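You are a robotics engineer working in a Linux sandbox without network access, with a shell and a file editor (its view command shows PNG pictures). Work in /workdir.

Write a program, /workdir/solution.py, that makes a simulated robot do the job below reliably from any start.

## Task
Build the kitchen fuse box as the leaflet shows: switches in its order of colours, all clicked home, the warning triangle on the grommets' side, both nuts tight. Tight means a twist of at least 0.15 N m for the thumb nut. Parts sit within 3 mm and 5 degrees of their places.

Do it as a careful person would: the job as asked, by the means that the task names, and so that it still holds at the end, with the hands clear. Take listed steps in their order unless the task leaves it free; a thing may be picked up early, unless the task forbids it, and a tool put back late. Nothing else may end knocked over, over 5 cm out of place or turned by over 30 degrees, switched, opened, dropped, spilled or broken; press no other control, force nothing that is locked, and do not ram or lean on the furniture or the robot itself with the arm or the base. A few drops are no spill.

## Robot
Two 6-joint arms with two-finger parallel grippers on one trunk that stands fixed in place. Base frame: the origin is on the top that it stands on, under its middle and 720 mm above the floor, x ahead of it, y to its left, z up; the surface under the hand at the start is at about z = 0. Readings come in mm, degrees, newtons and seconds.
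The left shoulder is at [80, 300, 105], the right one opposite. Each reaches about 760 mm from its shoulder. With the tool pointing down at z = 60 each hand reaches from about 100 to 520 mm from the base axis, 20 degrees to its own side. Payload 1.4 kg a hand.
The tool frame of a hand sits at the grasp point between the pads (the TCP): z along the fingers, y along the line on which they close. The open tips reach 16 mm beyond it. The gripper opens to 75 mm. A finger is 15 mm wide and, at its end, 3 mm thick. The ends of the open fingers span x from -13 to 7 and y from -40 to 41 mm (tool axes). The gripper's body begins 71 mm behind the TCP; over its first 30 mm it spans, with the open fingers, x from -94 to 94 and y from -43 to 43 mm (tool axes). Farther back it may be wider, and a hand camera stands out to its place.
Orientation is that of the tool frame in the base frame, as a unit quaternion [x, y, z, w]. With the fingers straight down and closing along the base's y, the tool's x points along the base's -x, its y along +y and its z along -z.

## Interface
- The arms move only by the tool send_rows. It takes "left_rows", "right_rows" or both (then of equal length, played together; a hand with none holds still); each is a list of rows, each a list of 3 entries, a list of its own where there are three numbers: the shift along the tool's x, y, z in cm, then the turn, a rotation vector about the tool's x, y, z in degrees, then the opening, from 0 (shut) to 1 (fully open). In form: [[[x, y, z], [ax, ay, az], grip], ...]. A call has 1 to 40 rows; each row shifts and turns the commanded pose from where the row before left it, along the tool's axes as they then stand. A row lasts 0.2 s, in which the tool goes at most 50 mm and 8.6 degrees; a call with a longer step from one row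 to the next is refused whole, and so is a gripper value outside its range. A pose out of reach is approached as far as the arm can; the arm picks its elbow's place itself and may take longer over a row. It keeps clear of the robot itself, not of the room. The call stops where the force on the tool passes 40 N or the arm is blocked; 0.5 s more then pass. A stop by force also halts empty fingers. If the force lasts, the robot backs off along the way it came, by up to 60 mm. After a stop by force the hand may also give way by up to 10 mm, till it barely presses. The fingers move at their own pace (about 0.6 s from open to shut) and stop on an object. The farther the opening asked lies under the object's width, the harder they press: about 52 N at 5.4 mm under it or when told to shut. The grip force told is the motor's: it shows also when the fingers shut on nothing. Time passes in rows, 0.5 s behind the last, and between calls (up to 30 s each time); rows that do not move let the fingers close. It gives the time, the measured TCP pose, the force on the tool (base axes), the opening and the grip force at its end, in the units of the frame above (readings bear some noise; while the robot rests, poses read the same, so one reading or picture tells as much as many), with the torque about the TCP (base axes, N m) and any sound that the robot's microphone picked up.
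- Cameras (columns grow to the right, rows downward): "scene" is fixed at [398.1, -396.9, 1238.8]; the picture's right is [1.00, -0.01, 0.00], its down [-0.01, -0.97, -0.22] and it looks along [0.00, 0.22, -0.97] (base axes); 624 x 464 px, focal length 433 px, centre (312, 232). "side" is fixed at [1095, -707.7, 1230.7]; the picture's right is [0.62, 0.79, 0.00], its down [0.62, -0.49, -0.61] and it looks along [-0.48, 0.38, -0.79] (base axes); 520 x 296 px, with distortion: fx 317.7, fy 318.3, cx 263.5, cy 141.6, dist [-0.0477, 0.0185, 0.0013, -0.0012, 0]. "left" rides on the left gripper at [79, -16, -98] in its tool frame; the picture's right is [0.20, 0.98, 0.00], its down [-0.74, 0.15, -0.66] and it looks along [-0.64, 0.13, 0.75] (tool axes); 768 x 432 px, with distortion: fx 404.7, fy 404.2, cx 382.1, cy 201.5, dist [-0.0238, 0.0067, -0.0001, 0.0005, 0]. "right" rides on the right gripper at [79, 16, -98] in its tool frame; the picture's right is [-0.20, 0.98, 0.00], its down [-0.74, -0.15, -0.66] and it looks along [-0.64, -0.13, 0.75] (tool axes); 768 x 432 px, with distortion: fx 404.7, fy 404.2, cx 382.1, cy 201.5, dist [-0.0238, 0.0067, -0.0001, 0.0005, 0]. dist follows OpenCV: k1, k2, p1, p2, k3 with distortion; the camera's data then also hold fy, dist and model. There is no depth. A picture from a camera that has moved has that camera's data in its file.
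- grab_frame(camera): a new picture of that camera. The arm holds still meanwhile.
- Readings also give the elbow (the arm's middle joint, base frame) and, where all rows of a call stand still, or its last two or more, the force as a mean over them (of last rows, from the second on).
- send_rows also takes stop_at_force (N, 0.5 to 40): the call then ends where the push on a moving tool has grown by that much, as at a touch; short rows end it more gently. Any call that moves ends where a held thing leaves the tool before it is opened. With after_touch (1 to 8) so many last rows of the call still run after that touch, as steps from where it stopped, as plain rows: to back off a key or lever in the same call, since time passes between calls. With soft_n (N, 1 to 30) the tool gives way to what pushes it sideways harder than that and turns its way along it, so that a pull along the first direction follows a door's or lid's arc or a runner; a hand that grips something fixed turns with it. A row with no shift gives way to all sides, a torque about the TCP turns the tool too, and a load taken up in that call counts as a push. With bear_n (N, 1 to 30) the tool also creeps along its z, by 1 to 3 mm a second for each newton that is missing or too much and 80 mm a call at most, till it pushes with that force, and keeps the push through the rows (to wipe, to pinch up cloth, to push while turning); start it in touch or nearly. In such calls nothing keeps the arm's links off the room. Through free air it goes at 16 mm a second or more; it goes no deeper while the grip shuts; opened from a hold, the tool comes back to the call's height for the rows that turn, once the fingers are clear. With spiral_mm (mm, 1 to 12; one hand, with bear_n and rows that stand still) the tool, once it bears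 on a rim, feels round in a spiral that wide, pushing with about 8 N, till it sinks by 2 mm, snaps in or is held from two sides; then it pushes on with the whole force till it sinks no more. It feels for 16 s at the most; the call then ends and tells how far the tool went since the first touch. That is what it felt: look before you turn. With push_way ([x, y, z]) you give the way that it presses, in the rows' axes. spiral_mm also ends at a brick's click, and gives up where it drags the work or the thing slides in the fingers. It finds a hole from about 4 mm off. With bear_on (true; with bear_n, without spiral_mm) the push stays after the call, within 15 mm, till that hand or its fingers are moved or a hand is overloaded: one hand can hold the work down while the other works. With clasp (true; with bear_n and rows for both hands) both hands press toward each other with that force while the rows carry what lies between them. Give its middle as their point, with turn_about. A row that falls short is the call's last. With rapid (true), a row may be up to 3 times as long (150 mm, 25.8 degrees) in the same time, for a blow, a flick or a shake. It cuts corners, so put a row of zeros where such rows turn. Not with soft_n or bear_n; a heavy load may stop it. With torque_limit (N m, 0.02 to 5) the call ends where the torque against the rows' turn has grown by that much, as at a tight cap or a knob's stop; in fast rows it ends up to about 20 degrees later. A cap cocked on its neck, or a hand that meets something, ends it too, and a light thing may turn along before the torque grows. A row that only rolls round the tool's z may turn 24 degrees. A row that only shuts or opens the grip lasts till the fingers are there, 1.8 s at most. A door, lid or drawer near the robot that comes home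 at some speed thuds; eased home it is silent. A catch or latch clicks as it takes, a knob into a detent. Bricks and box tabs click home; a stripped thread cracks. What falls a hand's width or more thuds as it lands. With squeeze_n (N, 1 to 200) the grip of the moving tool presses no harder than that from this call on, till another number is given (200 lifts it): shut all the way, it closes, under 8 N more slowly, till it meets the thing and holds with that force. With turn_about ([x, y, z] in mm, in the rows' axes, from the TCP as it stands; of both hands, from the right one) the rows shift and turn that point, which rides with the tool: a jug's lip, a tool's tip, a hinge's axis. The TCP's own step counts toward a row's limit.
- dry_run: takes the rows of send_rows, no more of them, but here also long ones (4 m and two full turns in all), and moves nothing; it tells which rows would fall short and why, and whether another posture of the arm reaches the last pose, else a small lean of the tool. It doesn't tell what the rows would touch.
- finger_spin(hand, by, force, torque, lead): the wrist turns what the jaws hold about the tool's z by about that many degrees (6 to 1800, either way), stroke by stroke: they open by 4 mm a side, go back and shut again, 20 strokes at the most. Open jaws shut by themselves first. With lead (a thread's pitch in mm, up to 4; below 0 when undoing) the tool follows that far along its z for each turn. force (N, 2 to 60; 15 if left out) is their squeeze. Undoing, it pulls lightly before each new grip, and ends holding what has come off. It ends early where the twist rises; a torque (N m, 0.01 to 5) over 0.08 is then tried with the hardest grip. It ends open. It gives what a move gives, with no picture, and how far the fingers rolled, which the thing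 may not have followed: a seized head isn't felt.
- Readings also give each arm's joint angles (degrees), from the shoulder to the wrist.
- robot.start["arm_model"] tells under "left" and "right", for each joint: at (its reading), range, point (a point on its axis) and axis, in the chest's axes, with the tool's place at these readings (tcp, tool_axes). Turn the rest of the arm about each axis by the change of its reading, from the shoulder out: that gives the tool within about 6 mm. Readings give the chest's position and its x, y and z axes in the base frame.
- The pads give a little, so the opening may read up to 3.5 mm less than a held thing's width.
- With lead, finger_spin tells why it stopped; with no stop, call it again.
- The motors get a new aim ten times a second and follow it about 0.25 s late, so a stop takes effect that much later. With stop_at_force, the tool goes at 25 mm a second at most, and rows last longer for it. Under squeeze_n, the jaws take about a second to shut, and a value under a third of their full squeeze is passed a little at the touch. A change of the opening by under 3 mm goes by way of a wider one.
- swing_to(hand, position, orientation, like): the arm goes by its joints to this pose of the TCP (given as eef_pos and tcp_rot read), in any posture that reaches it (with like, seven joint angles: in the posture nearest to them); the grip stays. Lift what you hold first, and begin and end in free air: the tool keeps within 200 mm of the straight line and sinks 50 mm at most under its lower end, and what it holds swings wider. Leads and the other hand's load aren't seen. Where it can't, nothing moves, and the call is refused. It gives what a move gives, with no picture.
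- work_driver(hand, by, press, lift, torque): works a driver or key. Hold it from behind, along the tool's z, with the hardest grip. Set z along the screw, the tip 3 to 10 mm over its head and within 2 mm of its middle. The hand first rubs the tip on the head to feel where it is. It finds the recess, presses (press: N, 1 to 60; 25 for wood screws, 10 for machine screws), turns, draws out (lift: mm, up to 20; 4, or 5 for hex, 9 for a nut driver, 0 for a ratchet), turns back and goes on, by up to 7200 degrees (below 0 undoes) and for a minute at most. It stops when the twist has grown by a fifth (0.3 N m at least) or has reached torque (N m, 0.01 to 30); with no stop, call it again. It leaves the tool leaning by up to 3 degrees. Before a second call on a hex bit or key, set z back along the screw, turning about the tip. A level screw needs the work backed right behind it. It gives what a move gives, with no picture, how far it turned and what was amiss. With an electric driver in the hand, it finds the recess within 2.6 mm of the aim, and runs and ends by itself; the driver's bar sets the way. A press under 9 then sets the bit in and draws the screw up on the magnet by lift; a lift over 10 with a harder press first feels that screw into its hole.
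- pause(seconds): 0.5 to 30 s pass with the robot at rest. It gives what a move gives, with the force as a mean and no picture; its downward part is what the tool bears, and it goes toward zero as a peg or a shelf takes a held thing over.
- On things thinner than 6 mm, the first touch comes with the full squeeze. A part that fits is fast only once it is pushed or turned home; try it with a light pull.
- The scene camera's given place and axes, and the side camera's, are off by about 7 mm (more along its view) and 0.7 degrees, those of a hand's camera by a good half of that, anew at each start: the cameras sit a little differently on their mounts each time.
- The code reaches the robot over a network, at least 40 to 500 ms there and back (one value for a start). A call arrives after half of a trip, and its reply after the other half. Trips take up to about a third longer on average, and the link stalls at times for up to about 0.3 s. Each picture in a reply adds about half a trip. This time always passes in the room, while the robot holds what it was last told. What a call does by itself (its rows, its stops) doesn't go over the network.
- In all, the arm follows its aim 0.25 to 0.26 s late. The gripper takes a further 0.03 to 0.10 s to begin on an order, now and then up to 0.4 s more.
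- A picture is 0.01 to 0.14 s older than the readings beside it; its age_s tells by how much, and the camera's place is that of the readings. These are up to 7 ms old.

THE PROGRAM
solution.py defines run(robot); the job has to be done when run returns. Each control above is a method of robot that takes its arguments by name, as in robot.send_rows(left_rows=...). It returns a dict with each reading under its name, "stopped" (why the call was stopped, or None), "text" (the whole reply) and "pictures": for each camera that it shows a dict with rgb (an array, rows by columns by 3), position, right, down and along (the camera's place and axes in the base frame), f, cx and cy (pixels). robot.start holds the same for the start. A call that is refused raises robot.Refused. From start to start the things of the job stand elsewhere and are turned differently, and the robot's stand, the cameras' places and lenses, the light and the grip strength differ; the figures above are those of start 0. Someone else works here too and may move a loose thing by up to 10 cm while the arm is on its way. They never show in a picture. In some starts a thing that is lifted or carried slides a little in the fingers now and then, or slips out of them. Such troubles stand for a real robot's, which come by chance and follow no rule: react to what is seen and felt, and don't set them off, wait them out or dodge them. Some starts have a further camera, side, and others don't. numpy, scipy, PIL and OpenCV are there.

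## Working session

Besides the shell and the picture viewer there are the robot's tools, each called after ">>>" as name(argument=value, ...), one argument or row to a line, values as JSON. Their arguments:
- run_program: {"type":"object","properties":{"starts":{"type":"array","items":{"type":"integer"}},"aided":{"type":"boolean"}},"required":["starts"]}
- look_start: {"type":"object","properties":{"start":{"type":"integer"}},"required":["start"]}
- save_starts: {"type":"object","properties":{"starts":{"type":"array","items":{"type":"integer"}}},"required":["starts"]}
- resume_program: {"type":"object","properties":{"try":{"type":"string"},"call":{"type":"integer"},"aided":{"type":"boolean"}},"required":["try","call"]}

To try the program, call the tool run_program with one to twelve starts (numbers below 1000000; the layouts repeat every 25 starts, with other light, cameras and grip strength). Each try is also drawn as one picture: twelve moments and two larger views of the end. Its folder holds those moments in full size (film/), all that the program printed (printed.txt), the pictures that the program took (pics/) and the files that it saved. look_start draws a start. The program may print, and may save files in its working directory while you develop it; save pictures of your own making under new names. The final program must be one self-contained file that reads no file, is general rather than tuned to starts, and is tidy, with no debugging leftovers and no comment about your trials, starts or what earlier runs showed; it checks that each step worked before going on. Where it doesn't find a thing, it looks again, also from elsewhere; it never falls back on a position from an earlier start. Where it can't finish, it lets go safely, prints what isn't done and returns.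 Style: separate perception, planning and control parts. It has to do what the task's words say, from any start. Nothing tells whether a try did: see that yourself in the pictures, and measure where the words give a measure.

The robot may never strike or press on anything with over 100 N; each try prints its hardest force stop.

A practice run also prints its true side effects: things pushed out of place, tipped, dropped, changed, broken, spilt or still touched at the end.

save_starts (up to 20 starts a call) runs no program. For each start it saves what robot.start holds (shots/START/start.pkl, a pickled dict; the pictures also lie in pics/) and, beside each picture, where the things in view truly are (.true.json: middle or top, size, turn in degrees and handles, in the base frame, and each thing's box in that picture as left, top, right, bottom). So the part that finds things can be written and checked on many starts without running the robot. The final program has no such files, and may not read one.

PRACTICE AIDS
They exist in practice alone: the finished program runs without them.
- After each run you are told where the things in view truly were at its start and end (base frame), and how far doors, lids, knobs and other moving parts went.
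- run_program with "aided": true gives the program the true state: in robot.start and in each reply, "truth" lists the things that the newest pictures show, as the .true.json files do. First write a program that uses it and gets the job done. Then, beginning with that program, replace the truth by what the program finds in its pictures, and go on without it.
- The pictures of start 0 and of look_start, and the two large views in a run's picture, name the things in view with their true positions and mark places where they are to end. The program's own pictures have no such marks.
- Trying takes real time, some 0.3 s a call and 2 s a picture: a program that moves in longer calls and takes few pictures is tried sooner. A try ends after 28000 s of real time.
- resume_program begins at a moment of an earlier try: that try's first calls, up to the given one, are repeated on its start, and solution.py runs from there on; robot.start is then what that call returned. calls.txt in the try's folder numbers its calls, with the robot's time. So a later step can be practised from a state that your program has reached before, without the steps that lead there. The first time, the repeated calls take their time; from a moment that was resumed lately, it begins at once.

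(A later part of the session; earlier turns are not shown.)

```bash
cd /workdir; cat src/00_head.py src/10_geometry.py src/15_kinematics.py src/20_models.py
```

```text
"""Builds the kitchen fuse box of the leaflet with a two-armed robot.

Lengths are in mm and angles in degrees unless told otherwise. Poses are 4 x 4 matrices, twists are
(shift in mm, rotation vector in radians).
"""
import functools
import itertools

import cv2
import numpy as np
from scipy.sparse.csgraph import dijkstra
from scipy.spatial.transform import Rotation


# ======================================================================================================
# Geometry
# ======================================================================================================


def turn(axis, degrees):
    """Pose that turns about an axis through the origin; the axis is 'x', 'y', 'z' or a vector."""
    direction = np.eye(3)['xyz'.index(axis)] if isinstance(axis, str) else unit(axis)
    return from_twist(np.r_[0, 0, 0, direction * np.radians(degrees)])


def shift(x=0.0, y=0.0, z=0.0):
    pose = np.eye(4)
    pose[:3, 3] = x, y, z
    return pose


def planar(x, y, yaw, z=0.0):
    return shift(x, y, z) @ turn('z', yaw)


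def yaw_of(pose):
    return float(np.degrees(np.arctan2(pose[1, 0], pose[0, 0])))


def unit(vector):
    vector = np.asarray(vector, float)
    return vector / np.maximum(np.linalg.norm(vector, axis=-1, keepdims=True), 1e-12)


def inverse(pose):
    result = np.eye(4)
    result[:3, :3] = pose[:3, :3].T
    result[:3, 3] = -pose[:3, :3].T @ pose[:3, 3]
    return result


def apply(pose, points):
    """Points as a pose places them; an array of poses gives an array of point sets."""
    offset = pose[:3, 3] if pose.ndim == 2 else pose[..., None, :3, 3]
    return np.asarray(points, float) @ pose[..., :3, :3].swapaxes(-1, -2) + offset


def from_twist(twist):
    pose = np.eye(4)
    pose[:3, :3] = cv2.Rodrigues(np.array(twist[3:], float))[0]
    pose[:3, 3] = twist[:3]
    return pose


def to_twist(pose):
    return np.r_[pose[:3, 3], Rotation.from_matrix(pose[:3, :3]).as_rotvec()]


def gap(a, b):
    """Distance and angle between two poses."""
    cosine = (np.trace(a[:3, :3].T @ b[:3, :3]) - 1) / 2
    return float(np.linalg.norm(a[:3, 3] - b[:3, 3])), float(np.degrees(np.arccos(np.clip(cosine, -1, 1))))


def about(point, pose):
    """The same turn, about an axis through a point."""
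    return shift(*point) @ pose @ shift(*np.negative(point))


def adjoint(pose):
    """Matrix that takes a twist in the pose's own frame to the frame that the pose is given in."""
    result = np.zeros((6, 6))
    result[:3, :3] = result[3:, 3:] = pose[:3, :3]
    result[:3, 3:] = np.cross(pose[:3, 3], pose[:3, :3].T).T
    return result


def frame(axes, origin):
    """Pose from three nearly orthogonal axes, given as rows."""
    u, _, v = np.linalg.svd(np.array(axes, float).T)
    pose = shift(*origin)
    pose[:3, :3] = u @ v
    return pose


DOWN = turn('y', 180)


class Solid:
    """Convex body between two polygons with equally many corners."""

    def __init__(self, low, high, colour, smooth=False, sharp=True):
        count = len(low)
        self.corners = np.vstack([low, high]).astype(float)
        self.colour = np.array(colour, float)
        ring = np.arange(count)
        after = (ring + 1) % count
        faces = [ring, ring + count] + [np.array([i, j, j + count, i + count]) for i, j in zip(ring, after)]
        middle = self.corners.mean(0)
        normals = []
        for face in faces:
            points = self.corners[face] - middle
            normal = unit(np.cross(points, np.roll(points, -1, 0)).sum(0))
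            normals.append(normal * np.sign(normal @ points.mean(0)))
        self.normals = np.array(normals)
        self.offsets = (self.corners @ self.normals.T).max(0)
        self.faces = faces
        self.decal = np.linalg.norm(self.corners[:count] - self.corners[count:], axis=1).max() < 0.2
        # An edge is (corner, corner, face, face, shows only as an outline).
        self.edges = [(i + count, j + count, 1, i + 2, False) for i, j in zip(ring, after)] if sharp else []
        if sharp and not self.decal:
            self.edges += [(i, j, 0, i + 2, False) for i, j in zip(ring, after)]
            self.edges += [(j, j + count, i + 2, j + 2, smooth) for i, j in zip(ring, after)]


def prism(axis, outline, start, end, colour, **style):
    """Outline, given in the other two axes, drawn out along an axis."""
    index = 'xyz'.index(axis)
    outline = np.array(outline, float)
    return Solid(np.insert(outline, index, start, 1), np.insert(outline, index, end, 1), colour, **style)


def rectangle(us, vs):
    return [(us[0], vs[0]), (us[1], vs[0]), (us[1], vs[1]), (us[0], vs[1])]


def block(xs, ys, zs, colour, **style):
    return prism('z', rectangle(xs, ys), *zs, colour, **style)


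def cylinder(centre, radius, span, colour, axis='z', sides=12):
    angles = (np.arange(sides) + 0.5) * 2 * np.pi / sides
    radius = radius * 2 / (1 + np.cos(np.pi / sides))
    return prism(axis, centre + radius * np.c_[np.cos(angles), np.sin(angles)], *span, colour, smooth=True)


def both(half):
    return -half, half


class Shape:
    """A set of solids, with sample points along its edges and on its faces."""

    def __init__(self, solids, pitch=3.0):
        self.solids = solids
        self.pitch = pitch
        self.normals = np.vstack([s.normals for s in solids])
        self.offsets = np.concatenate([s.offsets for s in solids])
        sizes = [len(s.normals) for s in solids]
        self.starts = np.r_[0, np.cumsum(sizes)[:-1]]
        self.colours = np.repeat([s.colour for s in solids], sizes, 0)
        self.corners = np.vstack([s.corners for s in solids])
        self.low, self.high = self.corners.min(0), self.corners.max(0)
        self.middle = (self.low + self.high) / 2
        self.radius = float(np.linalg.norm(self.high - self.middle))
        self.bounds = np.array([[s.corners.min(0), s.corners.max(0)] for s in solids])

    def edges(self):
        """Points on the edges, with direction, the normals of both faces and the outline flag."""
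        rows = []
        for solid in self.solids:
            for i, j, f, g, smooth in solid.edges:
                a, b = solid.corners[i], solid.corners[j]
                count = max(1, round(np.linalg.norm(b - a) / self.pitch))
                rows += [np.r_[a + (b - a) * (k + 0.5) / count, unit(b - a), solid.normals[f], solid.normals[g], smooth]
                         for k in range(count)]
        rows = np.array(rows).reshape(-1, 13)
        rows = rows[self.distance(rows[:, :3]) > -0.12]
        return rows[:, :3], rows[:, 3:6], rows[:, 6:9], rows[:, 9:12], rows[:, 12] > 0

    def skin(self):
        """Evenly spread points on the surface, the corners among them."""
        pitch = max(6.0, self.radius / 9)
        points = [self.corners]
        for solid in self.solids:
            for a, b, c, d in (solid.corners[face] for face in solid.faces if len(face) == 4):
                u, v = (np.linspace(0, 1, int(np.linalg.norm(end - a) / pitch) + 2) for end in (b, d))
                u, v = (w.reshape(-1, 1) for w in np.meshgrid(u, v))
                points.append((1 - v) * (a + u * (b - a)) + v * (d + u * (c - d)))
        points = np.vstack(points)
        points = points[np.argsort(-np.abs((points - self.middle) / (self.high - self.low)).sum(1), kind='stable')]
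        return points[np.unique(np.rint(points / pitch), axis=0, return_index=True)[1]]

    def _planes(self):
        """The bounding planes of the solids that have volume, in one array for each number of faces."""
        groups = {}
        for solid in self.solids:
            if not solid.decal:
                groups.setdefault(len(solid.normals), []).append(np.c_[solid.normals, -solid.offsets])
        return [np.array(group, np.float32) for group in groups.values()]

    def distance(self, points):
        """Signed distance of points from the shape; a little too small near edges."""
        columns = np.vstack([points.T, np.ones(len(points))], dtype=np.float32)
        return np.min([(planes @ columns).max(1).min(0) for planes in self._planes], 0)

    def cast(self, origin, rays):
        """For each ray the distance to the first hit (inf for none) and the face that is hit."""
        depth = np.full(len(rays), np.inf)
        face = np.zeros(len(rays), int)
        centres = self.bounds.mean(1) - origin
        radii = np.linalg.norm(self.bounds[:, 1] - self.bounds[:, 0], axis=1) / 2
        near = (centres ** 2).sum(1) - (rays @ centres.T) ** 2 < radii ** 2
        for solid, start, passing in zip(self.solids, self.starts, near.T):
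            which = np.flatnonzero(passing)
            if not len(which):
                continue
            slope = rays[which] @ solid.normals.T
            slope[slope == 0] = 1e-12
            reach = (solid.offsets - solid.normals @ origin) / slope
            entries = np.where(slope < 0, reach, -np.inf)
            entry = entries.max(1)
            hit = (entry < np.where(slope > 0, reach, np.inf).min(1)) & (entry > 0) & (entry < depth[which])
            depth[which[hit]] = entry[hit]
            face[which[hit]] = start + entries[hit].argmax(1)
        return depth, face

class Thing:
    """A shape at a pose."""

    def __init__(self, shape, pose):
        self.shape, self.pose = shape, pose

    @property
    def middle(self):
        return apply(self.pose, self.shape.middle)



class Kinematics:
    """One arm's geometry: a turret, three parallel joints and two wrist joints whose axes meet."""

    USED = [0, 1, 3, 4, 5, 6]

    def __init__(self, start, side):
        model = start['arm_model'][side]
        chest = frame(start['chest axes'], start['chest position'])
        self.side = side
        self.home = np.array(model['at'], float)[self.USED]
        self.limits = np.array(model['range'], float)[self.USED]
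        self.points = apply(chest, np.array(model['point'])[self.USED])
        self.axes = unit(np.array(model['axis'])[self.USED] @ chest[:3, :3].T)
        self.tool = chest @ frame(model['tool_axes'], model['tcp'])
        self.base = self.points[0] * [1, 1, 0]
        along = np.linalg.lstsq(np.c_[self.axes[4], -self.axes[5]], self.points[5] - self.points[4], rcond=None)[0]
        self.wrist = self.points[4] + along[0] * self.axes[4]
        self.radial = np.cross(self.axes[1], self.axes[0])
        self.screws = np.zeros((6, 4, 4))
        self.screws[:, :3, :3], self.screws[:, :3, 3] = np.cross(np.eye(3), self.axes[:, None]), np.cross(self.points, self.axes)

    def chain(self, joints):
        """Tool poses, points on the joint axes and the axes, for an array of postures."""
        angles = np.radians(np.asarray(joints, float) - self.home)[..., None, None]
        motions = np.eye(4) + np.sin(angles) * self.screws + (1 - np.cos(angles)) * (self.screws @ self.screws)
        for index in range(1, 6):
            motions[..., index, :, :] = motions[..., index - 1, :, :] @ motions[..., index, :, :]
        points, axes = (motions[..., :3, :3] @ vectors[..., None] for vectors in (self.points, self.axes))
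        return motions[..., 5, :, :] @ self.tool, points[..., 0] + motions[..., :3, 3], axes[..., 0]

    def forward(self, joints):
        return self.chain(joints)[0]

    def jacobian(self, joints):
        """Twist of the tool in its own frame for each degree of each joint."""
        tool, points, axes = self.chain(joints)
        rotation = tool[:3, :3].T
        return np.radians(np.vstack([rotation @ np.cross(axes, tool[:3, 3] - points).T, rotation @ axes.T]))

    def solve(self, poses):
        """Postures for an array of tool poses, with the elbow up; NaN where there is none."""
        def angle(axis, a, b):
            return np.arctan2((np.cross(a, b) * axis).sum(-1), (a * b).sum(-1) - (a * axis).sum(-1) * (b * axis).sum(-1))

        def rotated(axis, by, vector):
            by = by[..., None]
            parallel = (vector * axis).sum(-1, keepdims=True) * axis
            return parallel + (vector - parallel) * np.cos(by) + np.cross(axis, vector) * np.sin(by)

        def flat(vector):
            return vector @ self.radial + 1j * (vector @ up)

        up, pitch, yaw, roll = self.axes[[0, 1, 4, 5]]
        motion = np.asarray(poses) @ inverse(self.tool)
        wrist = motion[..., :3, :3] @ self.wrist + motion[..., :3, 3] - self.base
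        first = angle(up, self.wrist - self.base, wrist)
        wrist, new_roll, rolled = (rotated(up, -first, v) for v in (wrist, motion[..., :3, :3] @ roll, motion[..., :3, :3] @ yaw))
        new_yaw = unit(np.cross(new_roll, pitch)) * np.sign(np.cross(roll, pitch) @ yaw)
        bend = angle(pitch, yaw, new_yaw)
        fifth = angle(new_yaw, rotated(pitch, bend, roll), new_roll)
        sixth = angle(new_roll, new_yaw, rolled)
        upper, fore = flat(self.points[2] - self.points[1]), flat(self.points[3] - self.points[2])
        goal = flat(wrist + self.base - self.points[1]) + flat(self.points[3] - self.wrist) * np.exp(-1j * bend)
        cosine = (abs(goal) ** 2 - abs(upper) ** 2 - abs(fore) ** 2) / (2 * abs(upper * fore))
        third = np.arccos(np.where(np.abs(cosine) < 1, cosine, np.nan)) + np.angle(fore / upper)
        second = np.angle(upper + fore * np.exp(-1j * np.nan_to_num(third))) - np.angle(goal)
        steps = np.stack([first, second, third, bend - second - third, fifth, sixth], -1)
        return (self.home + np.degrees(steps) + 180) % 360 - 180

    def leeway(self, joints):
        """Degrees left to the nearest joint limit; negative where there is no posture."""
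        return np.nan_to_num(np.minimum(joints - self.limits[:, 0], self.limits[:, 1] - joints).min(-1), nan=-90)

    def weight(self, joints):
        """Rough torque of the arm's own weight on each joint, in N m."""
        tool, points, axes = self.chain(joints)
        masses = np.array([1.0, 0.9, 0.4, 0.4, 0.8])
        centres = np.array([points[1:3].mean(0), points[2:4].mean(0), points[4], points[5], apply(tool, [-44, 0, -100])])
        torques = np.einsum('mjk,jk->mj', np.cross(centres[:, None] - points, [0, 0, -9.81e-3]), axes)
        return masses @ np.tril(torques, 1)

# ======================================================================================================
# Models of the parts and of the hand
#
# A part's origin is the middle of its underside. In the box's frame x runs along the rail, from the
# main switch to the last breaker, and y points from the grommets to the bars.
# ======================================================================================================

WOOD = (190, 155, 120)
DARK_WOOD = (135, 108, 84)
WHITE = (250, 240, 236)
GREY = (190, 186, 191)
STEEL = (105, 102, 104)
SLATE = (88, 86, 94)
BLACK = (48, 46, 47)
PITCH_BLACK = (12, 11, 11)
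GLASS = (143, 127, 110)
BRASS = (160, 118, 50)
COPPER = (135, 66, 33)
TEAL = (55, 155, 162)
RED = (215, 48, 42)
ORANGE = (262, 132, 50)
YELLOW = (262, 200, 55)
GREEN = (85, 165, 88)
DEEP_GREEN = (45, 105, 45)
BLUE = (60, 103, 205)
DEEP_BLUE = (28, 60, 145)
PURPLE = (126, 73, 180)

FLOOR = 15.0
WALL_TOP = 36.0
POCKETS = ((-25.0, 64.0), (55.0, 64.0))
NOTCHES = ((-55.0, -83.5), (0.0, -83.5))
STUDS = ((-85.0, 64.0), (85.0, -64.0))
STUD_TOP = 99.0
SHOULDER = 48.0
NOSE_TOP = 72.5
SOCKET_Y = -35.1
COVER_TOP = 51.0
COLLAR_TOP = 67.5
NUT_HEIGHT = 15.0
STAND_SLOPE = 33.5


def decal(xs, ys, height, colour):
    return block(xs, ys, (height, height + 0.1), colour)


def base_shape():
    span = (FLOOR, WALL_TOP)
    solids = [block(both(113), both(94.5), (0, 12), DARK_WOOD), block(both(105), both(85), (12, FLOOR), GREY),
              block(both(105), (82, 85), span, GREY), block(both(90.5), both(11.8), (FLOOR, FLOOR + 1), STEEL)]
    cuts = [-105] + [x + side for x, _ in NOTCHES for side in both(12.6)] + [105]
    solids += [block(cuts[i:i + 2], (-85, -82), span, GREY) for i in (0, 2, 4)]
    for side in (-1, 1):
        stop = [(side * x, z) for x, z in ((90.5, FLOOR), (98.3, FLOOR), (98.3, 45), (92.2, 45), (90.5, 40))]
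        solids += [block((side * 102, side * 105), both(85), span, GREY), prism('y', stop, *both(21), BLACK),
                   block(both(90.5), (side * 11.8, side * 18), (FLOOR, 22.2), STEEL)]
    for centre in STUDS:
        solids += [cylinder(centre, 6.1, (FLOOR, 85), GREY), cylinder(centre, 2.6, (85, STUD_TOP), BRASS, sides=8)]
    for (x, y), colour in zip(POCKETS, (DEEP_BLUE, DEEP_GREEN)):
        solids.append(decal((x - 30.7, x + 30.7), (y - 7.8, y + 7.8), FLOOR, colour))
        for side in (-1, 1):
            solids += [block((x - 32.7, x + 32.7), (y + side * 7.8, y + side * 9.8), (FLOOR, 21), GREY),
                       block((x + side * 30.7, x + side * 32.7), (y - 7.8, y + 7.8), (FLOOR, 21), GREY)]
    return Shape(solids, 4)


def module_body(poles):
    xs = both(9 * poles - 0.3)
    solids = [block(xs, both(41), (6, SHOULDER), WHITE), block(xs, (-41, -18), (0, 6), WHITE), block(xs, (18, 41), (0, 6), WHITE)]
    for x in 18 * (np.arange(poles) - (poles - 1) / 2):
        solids += [cylinder((x, y), 3.6, (SHOULDER, SHOULDER + 0.1), SLATE, sides=8) for y in (-27.6, 32.1)]
        solids.append(decal((x - 4.5, x + 4.5), (SOCKET_Y - 2.6, SOCKET_Y + 2.6), SHOULDER, STEEL))
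    return solids


def switch_shape(colour, poles=1):
    half = 9 * poles - 0.3
    return Shape(module_body(poles) + [
        block(both(half), both(22.5), (SHOULDER, NOSE_TOP), WHITE),
        decal(both(half - 0.5), (15.5, 21.4), NOSE_TOP, colour),
        decal(both(half - 1.8), (-18.7, -1), NOSE_TOP, BLACK),
        block(both(half - 1.8), (-17, -8.5), (NOSE_TOP, 79.5), colour)])


def surge_base_shape():
    solids = module_body(1)
    for side in (-1, 1):
        clip = [(side * y, z) for y, z in ((19.5, SHOULDER), (22.7, SHOULDER), (22.7, 57), (21, 57), (19.5, 53.5))]
        solids += [prism('x', clip, *both(8.7), WHITE), decal(both(3), (side * 9, side * 11), SHOULDER, COPPER)]
    return Shape(solids)


def cartridge_shape():
    return Shape([block(both(8.5), both(19), (0, 24), TEAL), decal(both(4.1), both(5.1), 24, WHITE)], 2)


def bar_shape(colour):
    screws = [cylinder((9 * (i - 2.5), 0), 2.8, (22.2, 22.3), GREY, sides=8) for i in range(6)]
    return Shape([block(both(30), both(7), (0, 16), colour), block(both(27), both(3.9), (16, 22.2), BRASS)] + screws, 2)


def grommet_shape():
    cheeks = [block(both(15.9), (side * 2.05, side * 6.45), (0, 20.3), BLACK) for side in (-1, 1)]
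    return Shape(cheeks + [block(both(11.8), both(2.05), (0, 20.3), BLACK)], 2)


def comb_shape():
    tooth = np.array([(-3, 8.8), (3, 8.8), (3, 1.8), (1.1, 0), (-1.1, 0), (-3, 1.8)])
    teeth = [prism('y', tooth + (18 * (i - 2.5), 0), *both(0.7), COPPER) for i in range(6)]
    return Shape([block(both(52.7), both(4.6), (8.8, 13.5), SLATE), block(both(9.8), both(4.8), (13.5, 25.6), SLATE)] + teeth, 2)


def cover_shape():
    top, inner = (COVER_TOP - 2, COVER_TOP), (90.2, 23.8)
    solids = [prism('z', [(-58, -78), (-25.5, -78), (-41.8, -49)], COVER_TOP, COVER_TOP + 0.1, YELLOW)]
    solids += [cylinder(centre, 4, (COVER_TOP, COVER_TOP + 0.1), STEEL) for centre in STUDS]
    for side in (-1, 1):
        solids += [block(both(104.8), (side * inner[1], side * 85), top, WHITE),
                   block((side * inner[0], side * 104.8), both(inner[1]), top, WHITE),
                   block(both(104.8), (side * 82.5, side * 85), (0, top[0]), WHITE),
                   block((side * 102.3, side * 104.8), both(85), (0, top[0]), WHITE),
                   block(both(93.6), (side * inner[1], side * 27.2), (COVER_TOP, COLLAR_TOP), WHITE),
                   block((side * inner[0], side * 93.6), both(inner[1]), (COVER_TOP, COLLAR_TOP), WHITE)]
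    return Shape(solids, 4)


def nut_shape():
    return Shape([cylinder((0, 0), 12.1, (0, NUT_HEIGHT), BLACK, sides=20),
                  cylinder((0, 0), 3.1, (NUT_HEIGHT, NUT_HEIGHT + 0.1), PITCH_BLACK)], 2)


def window_shape():
    return Shape([block(both(94.6), both(27.1), (4.5, 6.7), GLASS), block(both(19.2), both(5.1), (6.7, 17.5), GREY)])


def holder_shape():
    return Shape([block(both(59), both(14), (0, 12), WOOD), decal(both(52), both(2), 12, PITCH_BLACK)])


def stand_shape(width, length):
    """A leaflet on its sloping stand; the origin is the middle of its lower edge and it rises along y."""
    depth, height = length * np.cos(np.radians(STAND_SLOPE)), length * np.sin(np.radians(STAND_SLOPE))
    return Shape([prism('x', [(0, 0), (depth, height), (depth, height + 4), (-2, 4)], *both(width / 2), WHITE),
                  prism('x', [(6, 0), (depth, 0), (depth, height - 4)], *both(width / 2 - 8), WHITE, sharp=False)], 8)


def rod(start, end, radius):
    """A round bar between two points, as a thing."""
    along = unit(end - start)
    across = unit(np.cross(along, [0.3, 0.9, 0.1]))
    shape = Shape([cylinder((0, 0), radius, (0, np.linalg.norm(end - start)), SLATE, sides=8)])
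    return Thing(shape, frame([across, np.cross(along, across), along], start))


# A finger's sections in the tool's frame: z, its back and front edge's x, and its inner and outer face's distance from the pad.
FINGER = np.array([(-66.9, -81.2, 6.3, 3, 26), (-48.7, -62.6, 6.4, 3.1, 22.7), (-7.6, -24.8, 6.6, 0.3, 5.7),
                   (4.8, -13.9, 6.6, -0.2, 4.2), (14.8, -4.5, 6.7, -0.2, 2.1)])
TIP = 15.7
PAD = np.array([0.0, 0.0, 11.5])
FULL_OPENING = 75.3


@functools.lru_cache(maxsize=200)
def hand_shape(opening):
    """Fingers and gripper body in the tool's frame, the pads this far apart."""
    solids = [block((-94, 9), both(opening / 2 + 36), (-100, -64), BLACK, sharp=False)]
    for side in (-1, 1):
        rings = [[(x, side * (opening / 2 + y), z) for x, y in rectangle((back, front), (inner, outer))]
                 for z, back, front, inner, outer in FINGER]
        solids += [Solid(b, a, BLACK, sharp=b[0][2] > -40) for a, b in zip(rings, rings[1:])]
    return Shape(solids)


@functools.lru_cache(maxsize=200)
def hand_hull(opening, pitch=3.0):
    """Balls (x, y, z, radius) that cover the hand and its camera, with more room to spare away from the tips."""
    balls = [(88, y, -108, 27) for y in both(17)] + [(45, 0, -120, 25), (-44, 0, -125, 42), (-44, 0, -195, 65)]
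    balls += [(x, y, -80, 19) for x in np.linspace(-80, -4, 5) for y in np.linspace(-34, 34, 4)]
    z = TIP
    while z > FINGER[0, 0] - 5:
        back, front, inner, outer = (np.interp(z, FINGER[:, 0], column) for column in FINGER.T[1:])
        step = pitch + (16 - z) / 10
        spare = np.clip((4 - z) * 0.07, 0, 4)
        balls += [(x, side * (opening / 2 + y), z, spare) for side in (-1, 1) for y in (max(inner, spare), outer)
                  for x in np.linspace(back, front, int((front - back) / step) + 2)]
        z -= step
    return np.array(balls)
```

```bash
cd /workdir; cat src/25_kit.py src/30_views.py
```

```text
# ======================================================================================================
# The kit: kinds of parts, how they can be held, and their seats in the leaflet's order
# ======================================================================================================

PITCHES = (0, 11, -11, 22, -22, 33, -33, 45, -45, 55, -55, 66, -66, 78, -78, 90, -90,
           102, -102, 114, -114, 125, -125, 135, -135, 147, -147, 158, -158, 169, -169, 180)


class Grasp:
    """A pose of the tool in a part's frame, with the part's width there and a cost: the lower, the surer.

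    A weak grasp lies too far from the part's middle to lift it, but will do to drag it.
    """

    def __init__(self, pose, width, cost=0.0, weak=False):
        self.pose, self.width, self.cost, self.weak = pose, width, cost, weak
        self.back = shift(z=-20)

    @property
    def slant(self):
        """Degrees between the fingers and the part's own way down."""
        return float(np.degrees(np.arccos(np.clip(-self.pose[2, 2], -1, 1))))

    def opening(self, spare):
        return min(self.width + spare, FULL_OPENING)


def pinches(axis, width, spots, cost=0.0, pitches=PITCHES, weak=False):
    """Grasps that close along an axis with the pads on the spots, from both sides and pitched about that axis."""
    facing = {'x': turn('z', 90), 'y': np.eye(4), 'z': turn('x', 90)}[axis]
    return [Grasp(shift(*spot) @ facing @ turn('z', yaw) @ turn('y', -pitch) @ DOWN @ shift(*-PAD), width, cost, weak)
            for spot in spots for yaw in (0, 180) for pitch in pitches]


class Kind:
    """A kind of part. It may lie on the table turned by any of the tumbles, and looks the same turned by the twins."""

    def __init__(self, name, shape, key, grasps, tumbles=(), twins=(0,), count=1, stands=True):
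        self.name, self.shape, self.key, self.count = name, shape, key, count
        self.twins = [turn('z', angle) for angle in twins]
        self.rests = [self._resting(rotation) for rotation in [np.eye(4)] + [turn(*tumble) for tumble in tumbles]]
        self.steady = self.rests if stands else self.rests[1:]
        self.lies = [rest @ twin for rest in self.rests for twin in self.twins[:2]]
        self._grasps = grasps

    def _resting(self, rotation):
        middle, corners = apply(rotation, self.shape.middle), apply(rotation, self.shape.corners)
        return shift(-middle[0], -middle[1], -corners[:, 2].min()) @ rotation

    def _room(self, pose, opening):
        hull = hand_hull(opening)
        return (self.shape.distance(apply(pose, hull[:, :3])) - hull[:, 3]).min()

    def grasps(self):
        """The grasps, raised a little where they graze the part or the table, that leave enough of both pads on the part."""
        pad = np.array([(x, 0, z) for z in np.arange(15, -6, -1) for x in np.arange(6, np.interp(z, *FINGER.T[:2]), -1)])
        kept = []
        for grasp in self._grasps:
            downward = [rest for rest in self.lies if (rest @ grasp.pose)[2, 2] < -0.38]
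            if not downward:
                continue
            pose, hull = grasp.pose, hand_hull(grasp.opening(5))
            for rest in downward:
                height = (apply(rest @ pose, hull[:, :3])[:, 2] - hull[:, 3]).min()
                if -3.5 < height < 1.5:
                    pose = shift(*rest[2, :3] * (1.5 - height)) @ pose
            raised = (shift(z=rise) @ pose for rise in np.arange(0, 5, 0.7))
            pose = next((higher for higher in raised if self._room(higher, grasp.opening(5)) > 1.4), None)
            if pose is None:
                continue
            area = min((self.shape.distance(apply(pose, pad + [0, y, 0])) < 0).sum() for y in both(grasp.width / 2 - 1))
            if area > (3 if grasp.cost > 1 else 25):
                kept.append(Grasp(pose, grasp.width, grasp.cost + 60 / max(area, 25), grasp.weak))
                kept[-1].back = next(shift(z=-z) for z in range(20, 120, 6) if self._room(pose @ shift(z=-z), grasp.width / 2) > 7 or z > 110)
        return kept


class Seat:
    """Where a part of a kind belongs in the box, and the offsets from there by which it comes in, farthest first."""

    def __init__(self, kind, pose, entry, way='press'):
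        self.kind, self.pose, self.way = kind, pose, way
        self.entry = [shift(*offset) for offset in entry]
        self.part = None


def module_grasps(poles, top):
    sideways = pinches('x', 18 * poles - 0.6, [(0, 10, 62), (0, 0, 40)] if top > 60 else [(0, 0, 38)], 0.5, PITCHES[:13])
    return sideways + pinches('z', SHOULDER, [(0, y, SHOULDER / 2) for y in both(34)], 0.8)


def switch_kind(name, colour, poles):
    nose = pinches('y', 45, [(x, 0, z) for x in (0, -2.5, 2.5) for z in (68, 63)], 0, PITCHES[:21])
    return Kind(name, switch_shape(colour, poles), colour, nose + module_grasps(poles, NOSE_TOP), [('y', 90), ('y', -90)])


def surge_base_kind():
    clips = pinches('y', 45.4, [(x, 0, 54) for x in (0, -2.5, 2.5)], 0, PITCHES[:21])
    return Kind('surge protector base', surge_base_shape(), WHITE, clips + module_grasps(1, 57), [('y', 90), ('y', -90)])


def bar_kind(name, colour):
    grasps = pinches('y', 14, [(0, 0, 12)]) + pinches('y', 14, [(x, 0, 12) for x in both(20)], 0.7, PITCHES[:9])
    grasps += pinches('x', 60, [(0, 0, 10)], 0.5) + pinches('z', 22.2, [(0, 0, 11.1)], 0.8)
    return Kind(name, bar_shape(colour), colour, grasps, [('x', 90), ('x', 180)], (0, 180))


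def grommet_kind():
    grasps = pinches('y', 12.9, [(0, 0, 13)]) + pinches('x', 31.8, [(0, 0, 13)], 0.5) + pinches('z', 20.3, [(0, 0, 10.15)], 0.8)
    return Kind('cable grommet', grommet_shape(), BLACK, grasps, [('x', 90), ('y', 90)], (0, 180), 2)


def comb_kind():
    grasps = pinches('x', 19.6, [(0, 0, 20.5), (0, 0, 22.5)], 0, PITCHES[:23] + (51, -51, 58, -58))
    grasps += pinches('y', 9.6, [(0, 0, 20.5)], 0, PITCHES[:9]) + pinches('z', 13.5, [(x, 0, 6.75) for x in (-45, -27, 27, 45)], 1.5)
    return Kind('busbar comb', comb_shape(), SLATE, grasps, [('x', 90)], (0, 180), stands=False)


def cartridge_kind():
    grasps = pinches('y', 38, [(x, 0, z) for x in (0, -2, 2) for z in (21, 19)], 0, PITCHES[:7])
    grasps += pinches('y', 38, [(0, 0, 15)]) + pinches('x', 17, [(0, 0, 15)], 0.5) + pinches('z', 24, [(0, 0, 12)], 0.8)
    return Kind('surge cartridge', cartridge_shape(), TEAL, grasps, [('y', 90), ('x', 90), ('x', 180)], (0, 180))


def cover_kind():
    grasps = [grasp for x in (0, -25, 25, -50, 50) for grasp in pinches('y', 54.4, [(x, 0, 60)], (x / 30) ** 2, PITCHES[:11])]
    grasps += pinches('x', 3.4, [(x, 0, 60) for x in both(91.9)], 0, PITCHES[:11], True)
    grasps += pinches('y', 54.4, [(x, 0, 60) for x in both(84)], 0, PITCHES[:11], True)
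    return Kind('fuse box cover', cover_shape(), YELLOW, grasps)


def nut_kind():
    grasps = [Grasp(turn('z', angle) @ grasp.pose, grasp.width)
              for angle in range(0, 180, 20) for grasp in pinches('y', 24.2, [(0, 0, 8)], 0, PITCHES[:11])]
    return Kind('thumb nut', nut_shape(), BLACK, grasps, [], range(0, 360, 20), 2)


def window_kind():
    grasps = pinches('y', 10.2, [(0, 0, 13)], 0, PITCHES[:11]) + pinches('x', 38.4, [(0, 0, 13)], 0.5, PITCHES[:11])
    grasps += pinches('y', 54.2, [(x, 0, 6) for x in both(70)], 0, PITCHES[:11], True)
    return Kind('clear window', window_shape(), GREY, grasps, [], (0, 180))


def leaflet_seats():
    """The seats of all parts, in the order of the leaflet's steps."""
    bars = bar_kind('blue neutral bar', DEEP_BLUE), bar_kind('green earth bar', DEEP_GREEN)
    seats = [Seat(kind, shift(*pocket, FLOOR + 1), [(0, 0, 22), (0, 0, 10)]) for kind, pocket in zip(bars, POCKETS)]
    grommet, nut = grommet_kind(), nut_kind()
    seats += [Seat(grommet, shift(*notch, FLOOR + 1), [(0, 0, 34), (0, 0, 25)]) for notch in NOTCHES]
    row = [switch_kind('red main switch', RED, 2), surge_base_kind(), switch_kind('black leakage switch', BLACK, 2)]
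    row += [switch_kind(name + ' breaker', colour, 1) for name, colour in
            (('purple', PURPLE), ('blue', BLUE), ('yellow', YELLOW), ('orange', ORANGE), ('green', GREEN))]
    for kind, x in zip(row, (-72, -45, -18, 9, 27, 45, 63, 81)):
        seats.append(Seat(kind, shift(x, 0, FLOOR), [(10, 0, 42), (0, 0, 35)] if x > 70 else [(10, 0, 34 if x > 60 else 24), (0, 0, 11)]))
    seats.append(Seat(comb_kind(), shift(36, SOCKET_Y, FLOOR + SHOULDER - 8.8), [(0, -6, 24), (0, 0, 13)]))
    seats.append(Seat(cartridge_kind(), shift(-45, 0, FLOOR + SHOULDER), [(0, 0, 38), (0, 0, 28)]))
    seats.append(Seat(cover_kind(), shift(z=WALL_TOP), [(0, 0, 72), (0, 0, 22)]))
    seats += [Seat(nut, shift(*stud, WALL_TOP + COVER_TOP), [(0, 0, 24), (0, 0, 16)], 'screw') for stud in STUDS]
    seats.append(Seat(window_kind(), shift(z=WALL_TOP + COLLAR_TOP - 4.5), [(0, 0, 18), (0, 0, 9)]))
    return seats


# ======================================================================================================
# Perception: pictures and the evidence in them
# ======================================================================================================


def tone(rgb):
    """Log brightness and two opponent colour values."""
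    rgb = np.asarray(rgb, np.float32)
    level = rgb.mean(-1) + 8
    red, green, blue = rgb[..., 0], rgb[..., 1], rgb[..., 2]
    return np.stack([np.log(level), (red - green) / level, ((red + green) / 2 - blue) / level], -1)


def colour_misfit(seen, expected):
    """Squared, normalised distance between tones, with room for shade."""
    strength = np.linalg.norm(expected[..., 1:], axis=-1)
    along = expected[..., 1:] / (strength[..., None] + 1e-6)
    change = seen[..., 1:] - expected[..., 1:]
    radial = (change * along).sum(-1)
    across = (change ** 2).sum(-1) - radial ** 2
    light = seen[..., 0] - expected[..., 0]
    return ((radial / (0.08 + 0.22 * strength)) ** 2 + across / (0.07 + 0.08 * strength) ** 2
            + (light / np.where(light < 0, 0.5, 0.35)) ** 2)


class View:
    """One picture with its lens, its camera's pose and its colours balanced."""

    def __init__(self, picture, gains=None):
        self.pose = frame([picture[k] for k in ('right', 'down', 'along')], picture['position'])
        self.focal = np.array([picture['f'], picture.get('fy', picture['f'])], float)
        self.centre = np.array([picture['cx'], picture['cy']], float)
        self.dist = np.array(picture.get('dist', [0] * 5), float)
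        raw = np.asarray(picture['rgb'], np.float32)
        self.size = np.array(raw.shape[1::-1])
        self.gains = wood_gains(raw, gains)
        self.camera = None
        self.rgb = raw * self.gains.astype(np.float32)

    def pixels(self, points):
        """Pixel places of points given in the camera's frame."""
        depth = np.maximum(points[..., 2], 1.0)
        x, y = points[..., 0] / depth, points[..., 1] / depth
        k1, k2, p1, p2 = self.dist[:4]
        r2 = np.minimum(x * x + y * y, 3.0)
        radial = 1 + r2 * (k1 + k2 * r2)
        bent = [x * radial + 2 * p1 * x * y + p2 * (r2 + 2 * x * x), y * radial + p1 * (r2 + 2 * y * y) + 2 * p2 * x * y]
        return np.stack(bent, -1) * self.focal + self.centre

    def project(self, points):
        return self.pixels(apply(inverse(self.pose), points))

    def rays(self, pixels):
        matrix = np.array([[self.focal[0], 0, self.centre[0]], [0, self.focal[1], self.centre[1]], [0, 0, 1]])
        flat = cv2.undistortPoints(np.array(pixels, float).reshape(-1, 1, 2), matrix, self.dist).reshape(-1, 2)
        return unit(np.c_[flat, np.ones(len(flat))]) @ self.pose[:3, :3].T

    def on_level(self, pixels, height):
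        """Where the rays through the pixels meet a level plane."""
        rays = self.rays(pixels)
        return self.pose[:3, 3] + rays * (height - self.pose[2, 3]) / np.minimum(rays[:, 2:], -0.02)

    def inside(self, pixels, margin=2):
        return ((pixels >= margin) & (pixels <= self.size - 1 - margin)).all(-1)

    def sample(self, pixels):
        """Colours at an array of rows by columns of pixel places."""
        return cv2.remap(self.rgb, pixels.astype(np.float32), None, cv2.INTER_LINEAR, borderMode=cv2.BORDER_REPLICATE)


def wood_gains(rgb, before):
    """Factors for the colour channels that give the table its usual colour; those from before where little of it shows."""
    colours = cv2.blur(rgb, (5, 5))[::4, ::4].reshape(-1, 3)
    tones = tone(colours)
    wooden = (tones[:, 1] > 0.1) & (tones[:, 1] < 0.45) & (tones[:, 2] > 0.17) & (tones[:, 2] < 0.65) & (tones[:, 0] > 3.8)
    if wooden.sum() < (50 if before is None else 700):
        return np.ones(3) if before is None else before
    return np.array(WOOD) / np.median(colours[wooden], 0)


def cast(things, origin, rays):
    """Distance, colour, face normal and index of the thing that each ray meets; the table is index -1."""
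    depth = np.where(rays[:, 2] < -1e-3, -(origin[2] + 8) / np.minimum(rays[:, 2], -1e-3), 1e5)
    colour = np.tile(np.array(WOOD, float), (len(rays), 1))
    normal = np.tile([0.0, 0.0, 1.0], (len(rays), 1))
    owner = np.full(len(rays), -1)
    for index, thing in enumerate(things):
        offset = thing.middle - origin
        which = np.flatnonzero(offset @ offset - np.maximum(rays @ offset, 0) ** 2 < thing.shape.radius ** 2)
        if not len(which):
            continue
        reach, face = thing.shape.cast(apply(inverse(thing.pose), origin), rays[which] @ thing.pose[:3, :3])
        hit = reach < depth[which]
        which, face = which[hit], face[hit]
        depth[which], colour[which], owner[which] = reach[hit], thing.shape.colours[face], index
        normal[which] = thing.shape.normals[face] @ thing.pose[:3, :3].T
    return depth, colour, normal, owner


def shaded(colour, normal):
    return colour * ([0.78, 0.75, 0.72] + np.abs(normal[:, 2:]) * [0.22, 0.25, 0.28])


class Outline:
    """The visible edge points of a thing, and how well the picture fits each at offsets across the edge."""

    def __init__(self, view, thing, others, reach, limit=450):
        origin = view.pose[:3, 3]
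        points, directions, first, second, smooth = thing.shape.edges
        toward = apply(inverse(thing.pose), origin) - points
        facing = np.array([(first * toward).sum(1) > 0, (second * toward).sum(1) > 0])
        keep = np.where(smooth, facing[0] != facing[1], facing.any(0))
        placed = apply(thing.pose, points)
        directions = directions @ thing.pose[:3, :3].T
        rays = unit(placed - origin)
        sideways = np.cross(rays, directions)
        keep &= view.inside(view.project(placed), 4) & (rays @ view.pose[:3, 2] > 0.3)
        keep &= np.linalg.norm(sideways, axis=1) > 0.25
        index = np.flatnonzero(keep)
        if len(index) > 2 * limit:
            index = index[np.linspace(0, len(index) - 1, 2 * limit).astype(int)]
        rays, sideways = rays[index], unit(sideways[index]) / view.focal[0]
        distance = np.linalg.norm(placed[index] - origin, axis=1)
        fan = np.concatenate([unit(rays + k * sideways) for k in (0, -1.3, 1.3, -3.5, 3.5)])
        depth, colour, normal, owner = (a.reshape(5, len(index), *a.shape[1:]) for a in cast([thing] + others, origin, fan))
        jump = np.abs(depth[1] - depth[2]) > 5 * distance / view.focal[0] + 4
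        contrast = np.abs(colour[1] - colour[2]).max(1) > 15
        crease = (normal[1] * normal[2]).sum(1) < 0.8
        covered = ((owner > 0) & (depth < distance - 8)).any(0)
        keep = (depth[0] > distance - 0.4) & ~covered & (jump | contrast | crease) & (owner[1:3] == 0).any(0)
        self.index = index[keep]
        self.points = points[self.index]
        self.weight = np.where(contrast, 1.0, 0.4)[keep]
        self.sides = [tone(shaded(colour[k][keep], normal[k][keep])) for k in (1, 2)]
        self.pixels = view.project(placed[self.index])
        tangent = unit(view.project(placed[self.index] + 0.1 * directions[self.index]) - self.pixels)
        self.normals = np.c_[-tangent[:, 1], tangent[:, 0]]
        beside = view.project(origin + 100 * (rays + sideways)[keep]) - self.pixels
        self.normals *= np.sign((self.normals * beside).sum(1))[:, None]
        self.reach = int(reach)
        if len(self.index):
            self._measure(view, tangent)

    def __len__(self):
        return len(self.index)

    def _measure(self, view, tangent):
        offsets = np.arange(-self.reach - 3, self.reach + 4)
        line = self.pixels[:, None] + offsets[None, :, None] * self.normals[:, None]
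        profile = sum(view.sample(line + k * tangent[:, None]) for k in (-1.5, 0, 1.5)) / 3
        slope = np.linalg.norm(profile[:, 3:-1] - profile[:, 1:-3], axis=2)
        left, here, right = slope[:, :-2], slope[:, 1:-1], slope[:, 2:]
        before, after = tone(profile[:, 1:-5]), tone(profile[:, 5:-1])
        strength = here / (profile[:, 3:-3].mean(2) + 60)
        fit = strength ** 2 / (strength ** 2 + 0.1 ** 2)
        for seen, expected in zip((before, after), self.sides):
            fit *= 0.25 + 0.75 * np.exp(-colour_misfit(seen, expected[:, None]) / 6)
        step = (after - before) - (self.sides[1] - self.sides[0])[:, None]
        size = np.abs(self.sides[1] - self.sides[0])[:, None]
        fit *= 0.1 + 0.9 * np.exp(-((step / ([0.3, 0.1, 0.15] + 0.45 * size)) ** 2).sum(2) / 2)
        peak = (here >= left) & (here > right) & view.inside(line[:, 3:-3])
        self.fit = np.where(peak, fit, 0)
        self.offsets = offsets[3:-3] + np.clip(0.5 * (right - left) / np.maximum(2 * here - left - right, 1e-6), -0.5, 0.5)

    def misses(self, view, pose):
        """How far the edge points lie along their normals from where they were, given a pose in the camera's frame."""
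        return ((view.pixels(apply(pose, self.points)) - self.pixels) * self.normals).sum(1)

    def slopes(self, view, pose):
        """Change of those offsets with a twist of the thing in its own frame."""
        seen = apply(pose, self.points)
        pull = self.normals * view.focal / seen[:, 2:]
        pull = np.c_[pull, -(pull * seen[:, :2]).sum(1) / seen[:, 2]] @ pose[:3, :3]
        return np.c_[pull, np.cross(self.points, pull)]

    def match(self, misses, spread):
        """For each point the way to the edge that fits best, and the trust in it."""
        way = self.offsets - misses[:, None]
        chance = self.fit * np.exp(-0.5 * (way / spread) ** 2)
        best = chance.argmax(1)
        rows = np.arange(len(best))
        top = chance[rows, best]
        return way[rows, best], self.weight * top / (chance.sum(1) + 0.15)

    def support(self, misses, spread=1.2):
        """Share of the outline that the picture bears out."""
        chance = (self.fit * np.exp(-0.5 * ((self.offsets - misses[:, None]) / spread) ** 2)).max(1)
        return float(self.weight @ np.minimum(chance / 0.4, 1) / self.weight.sum())


def likeness(tones, colour):
    """How much tones look like a colour, from 0 to 1."""
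    return np.exp(-colour_misfit(tones, tone(np.array(colour) * [0.9, 0.88, 0.87])) / 4)


def template_search(view, shape, rests, centre, radius, screens, count=4):
    """Poses on the table near a centre at which the shape's colours fit the picture best, as (score, pose).

    The rests are the poses about the origin to try; the screens are things that may hide the shape.
    """
    origin = view.pose[:3, 3]
    placed = [apply(rest, shape.corners) for rest in rests]
    level = float(np.mean([p[:, 2].min() + p[:, 2].max() for p in placed]) / 2)
    pitch = max(shape.radius / 22, np.linalg.norm(np.r_[centre, level] - origin) / view.focal[0])
    corners = np.vstack(placed) + np.r_[centre, 0] - origin
    shadow = origin[:2] + corners[:, :2] * (level - origin[2]) / np.minimum(corners[:, 2:], -20) - centre
    half = int(min(np.abs(shadow).max(), 3 * shape.radius) / pitch) + 4
    span = int(radius / pitch) + 1

    def grid(cells):
        steps = np.arange(-cells, cells + 1) * pitch
        return np.stack(np.meshgrid(steps + centre[0], steps + centre[1], [level]), -1)[:, :, 0]

    ground = grid(half + span)
    pixels = view.project(ground)
    tones = tone(view.sample(pixels))
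    rays = unit(ground - origin).reshape(-1, 3)
    depth, _, _, owner = cast(screens, origin, rays)
    hidden = (owner >= 0) & (depth < np.linalg.norm(ground - origin, axis=2).ravel())
    shown = view.inside(pixels) & ~hidden.reshape(ground.shape[:2]) & ((ground - origin) @ view.pose[:3, 2] > 20)
    colours, labels = np.unique(shape.colours, axis=0, return_inverse=True)
    wood = likeness(tones, WOOD)
    likes = [likeness(tones, colour) for colour in colours]
    maps = [np.where(shown, like / (like + wood + 0.03), 0.3).astype(np.float32) for like in likes]
    rays = unit(grid(half) - origin).reshape(-1, 3)
    results = []
    for rest in rests:
        pose = shift(*centre) @ rest
        depth, face = shape.cast(apply(inverse(pose), origin), rays @ pose[:3, :3])
        label = np.where(np.isfinite(depth), labels[face], -1).reshape(2 * half + 1, -1)
        areas = np.bincount(label[label >= 0], minlength=len(colours))
        body = (label >= 0).astype(np.uint8)
        ring = (cv2.dilate(body, np.ones((7, 7))) - body).astype(np.float32)
        shares = np.sqrt(areas) / np.sqrt(areas).sum()
        score = 0
        for index in np.flatnonzero(areas):
            mask = ((label == index) * shares[index] / areas[index]).astype(np.float32)
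            if index == areas.argmax():
                mask -= 0.4 * ring / ring.sum()
            score = score + cv2.matchTemplate(maps[index], mask, cv2.TM_CCORR)
        row, column = np.unravel_index(score.argmax(), score.shape)
        results.append((float(score.max()), shift((column - span) * pitch, (row - span) * pitch) @ pose))
    best = []
    for score, pose in sorted(results, key=lambda result: -result[0]):
        if all(gap(pose, other)[0] > shape.radius / 4 or gap(pose, other)[1] > 16 for _, other in best):
            best.append((score, pose))
    return best[:count]
```

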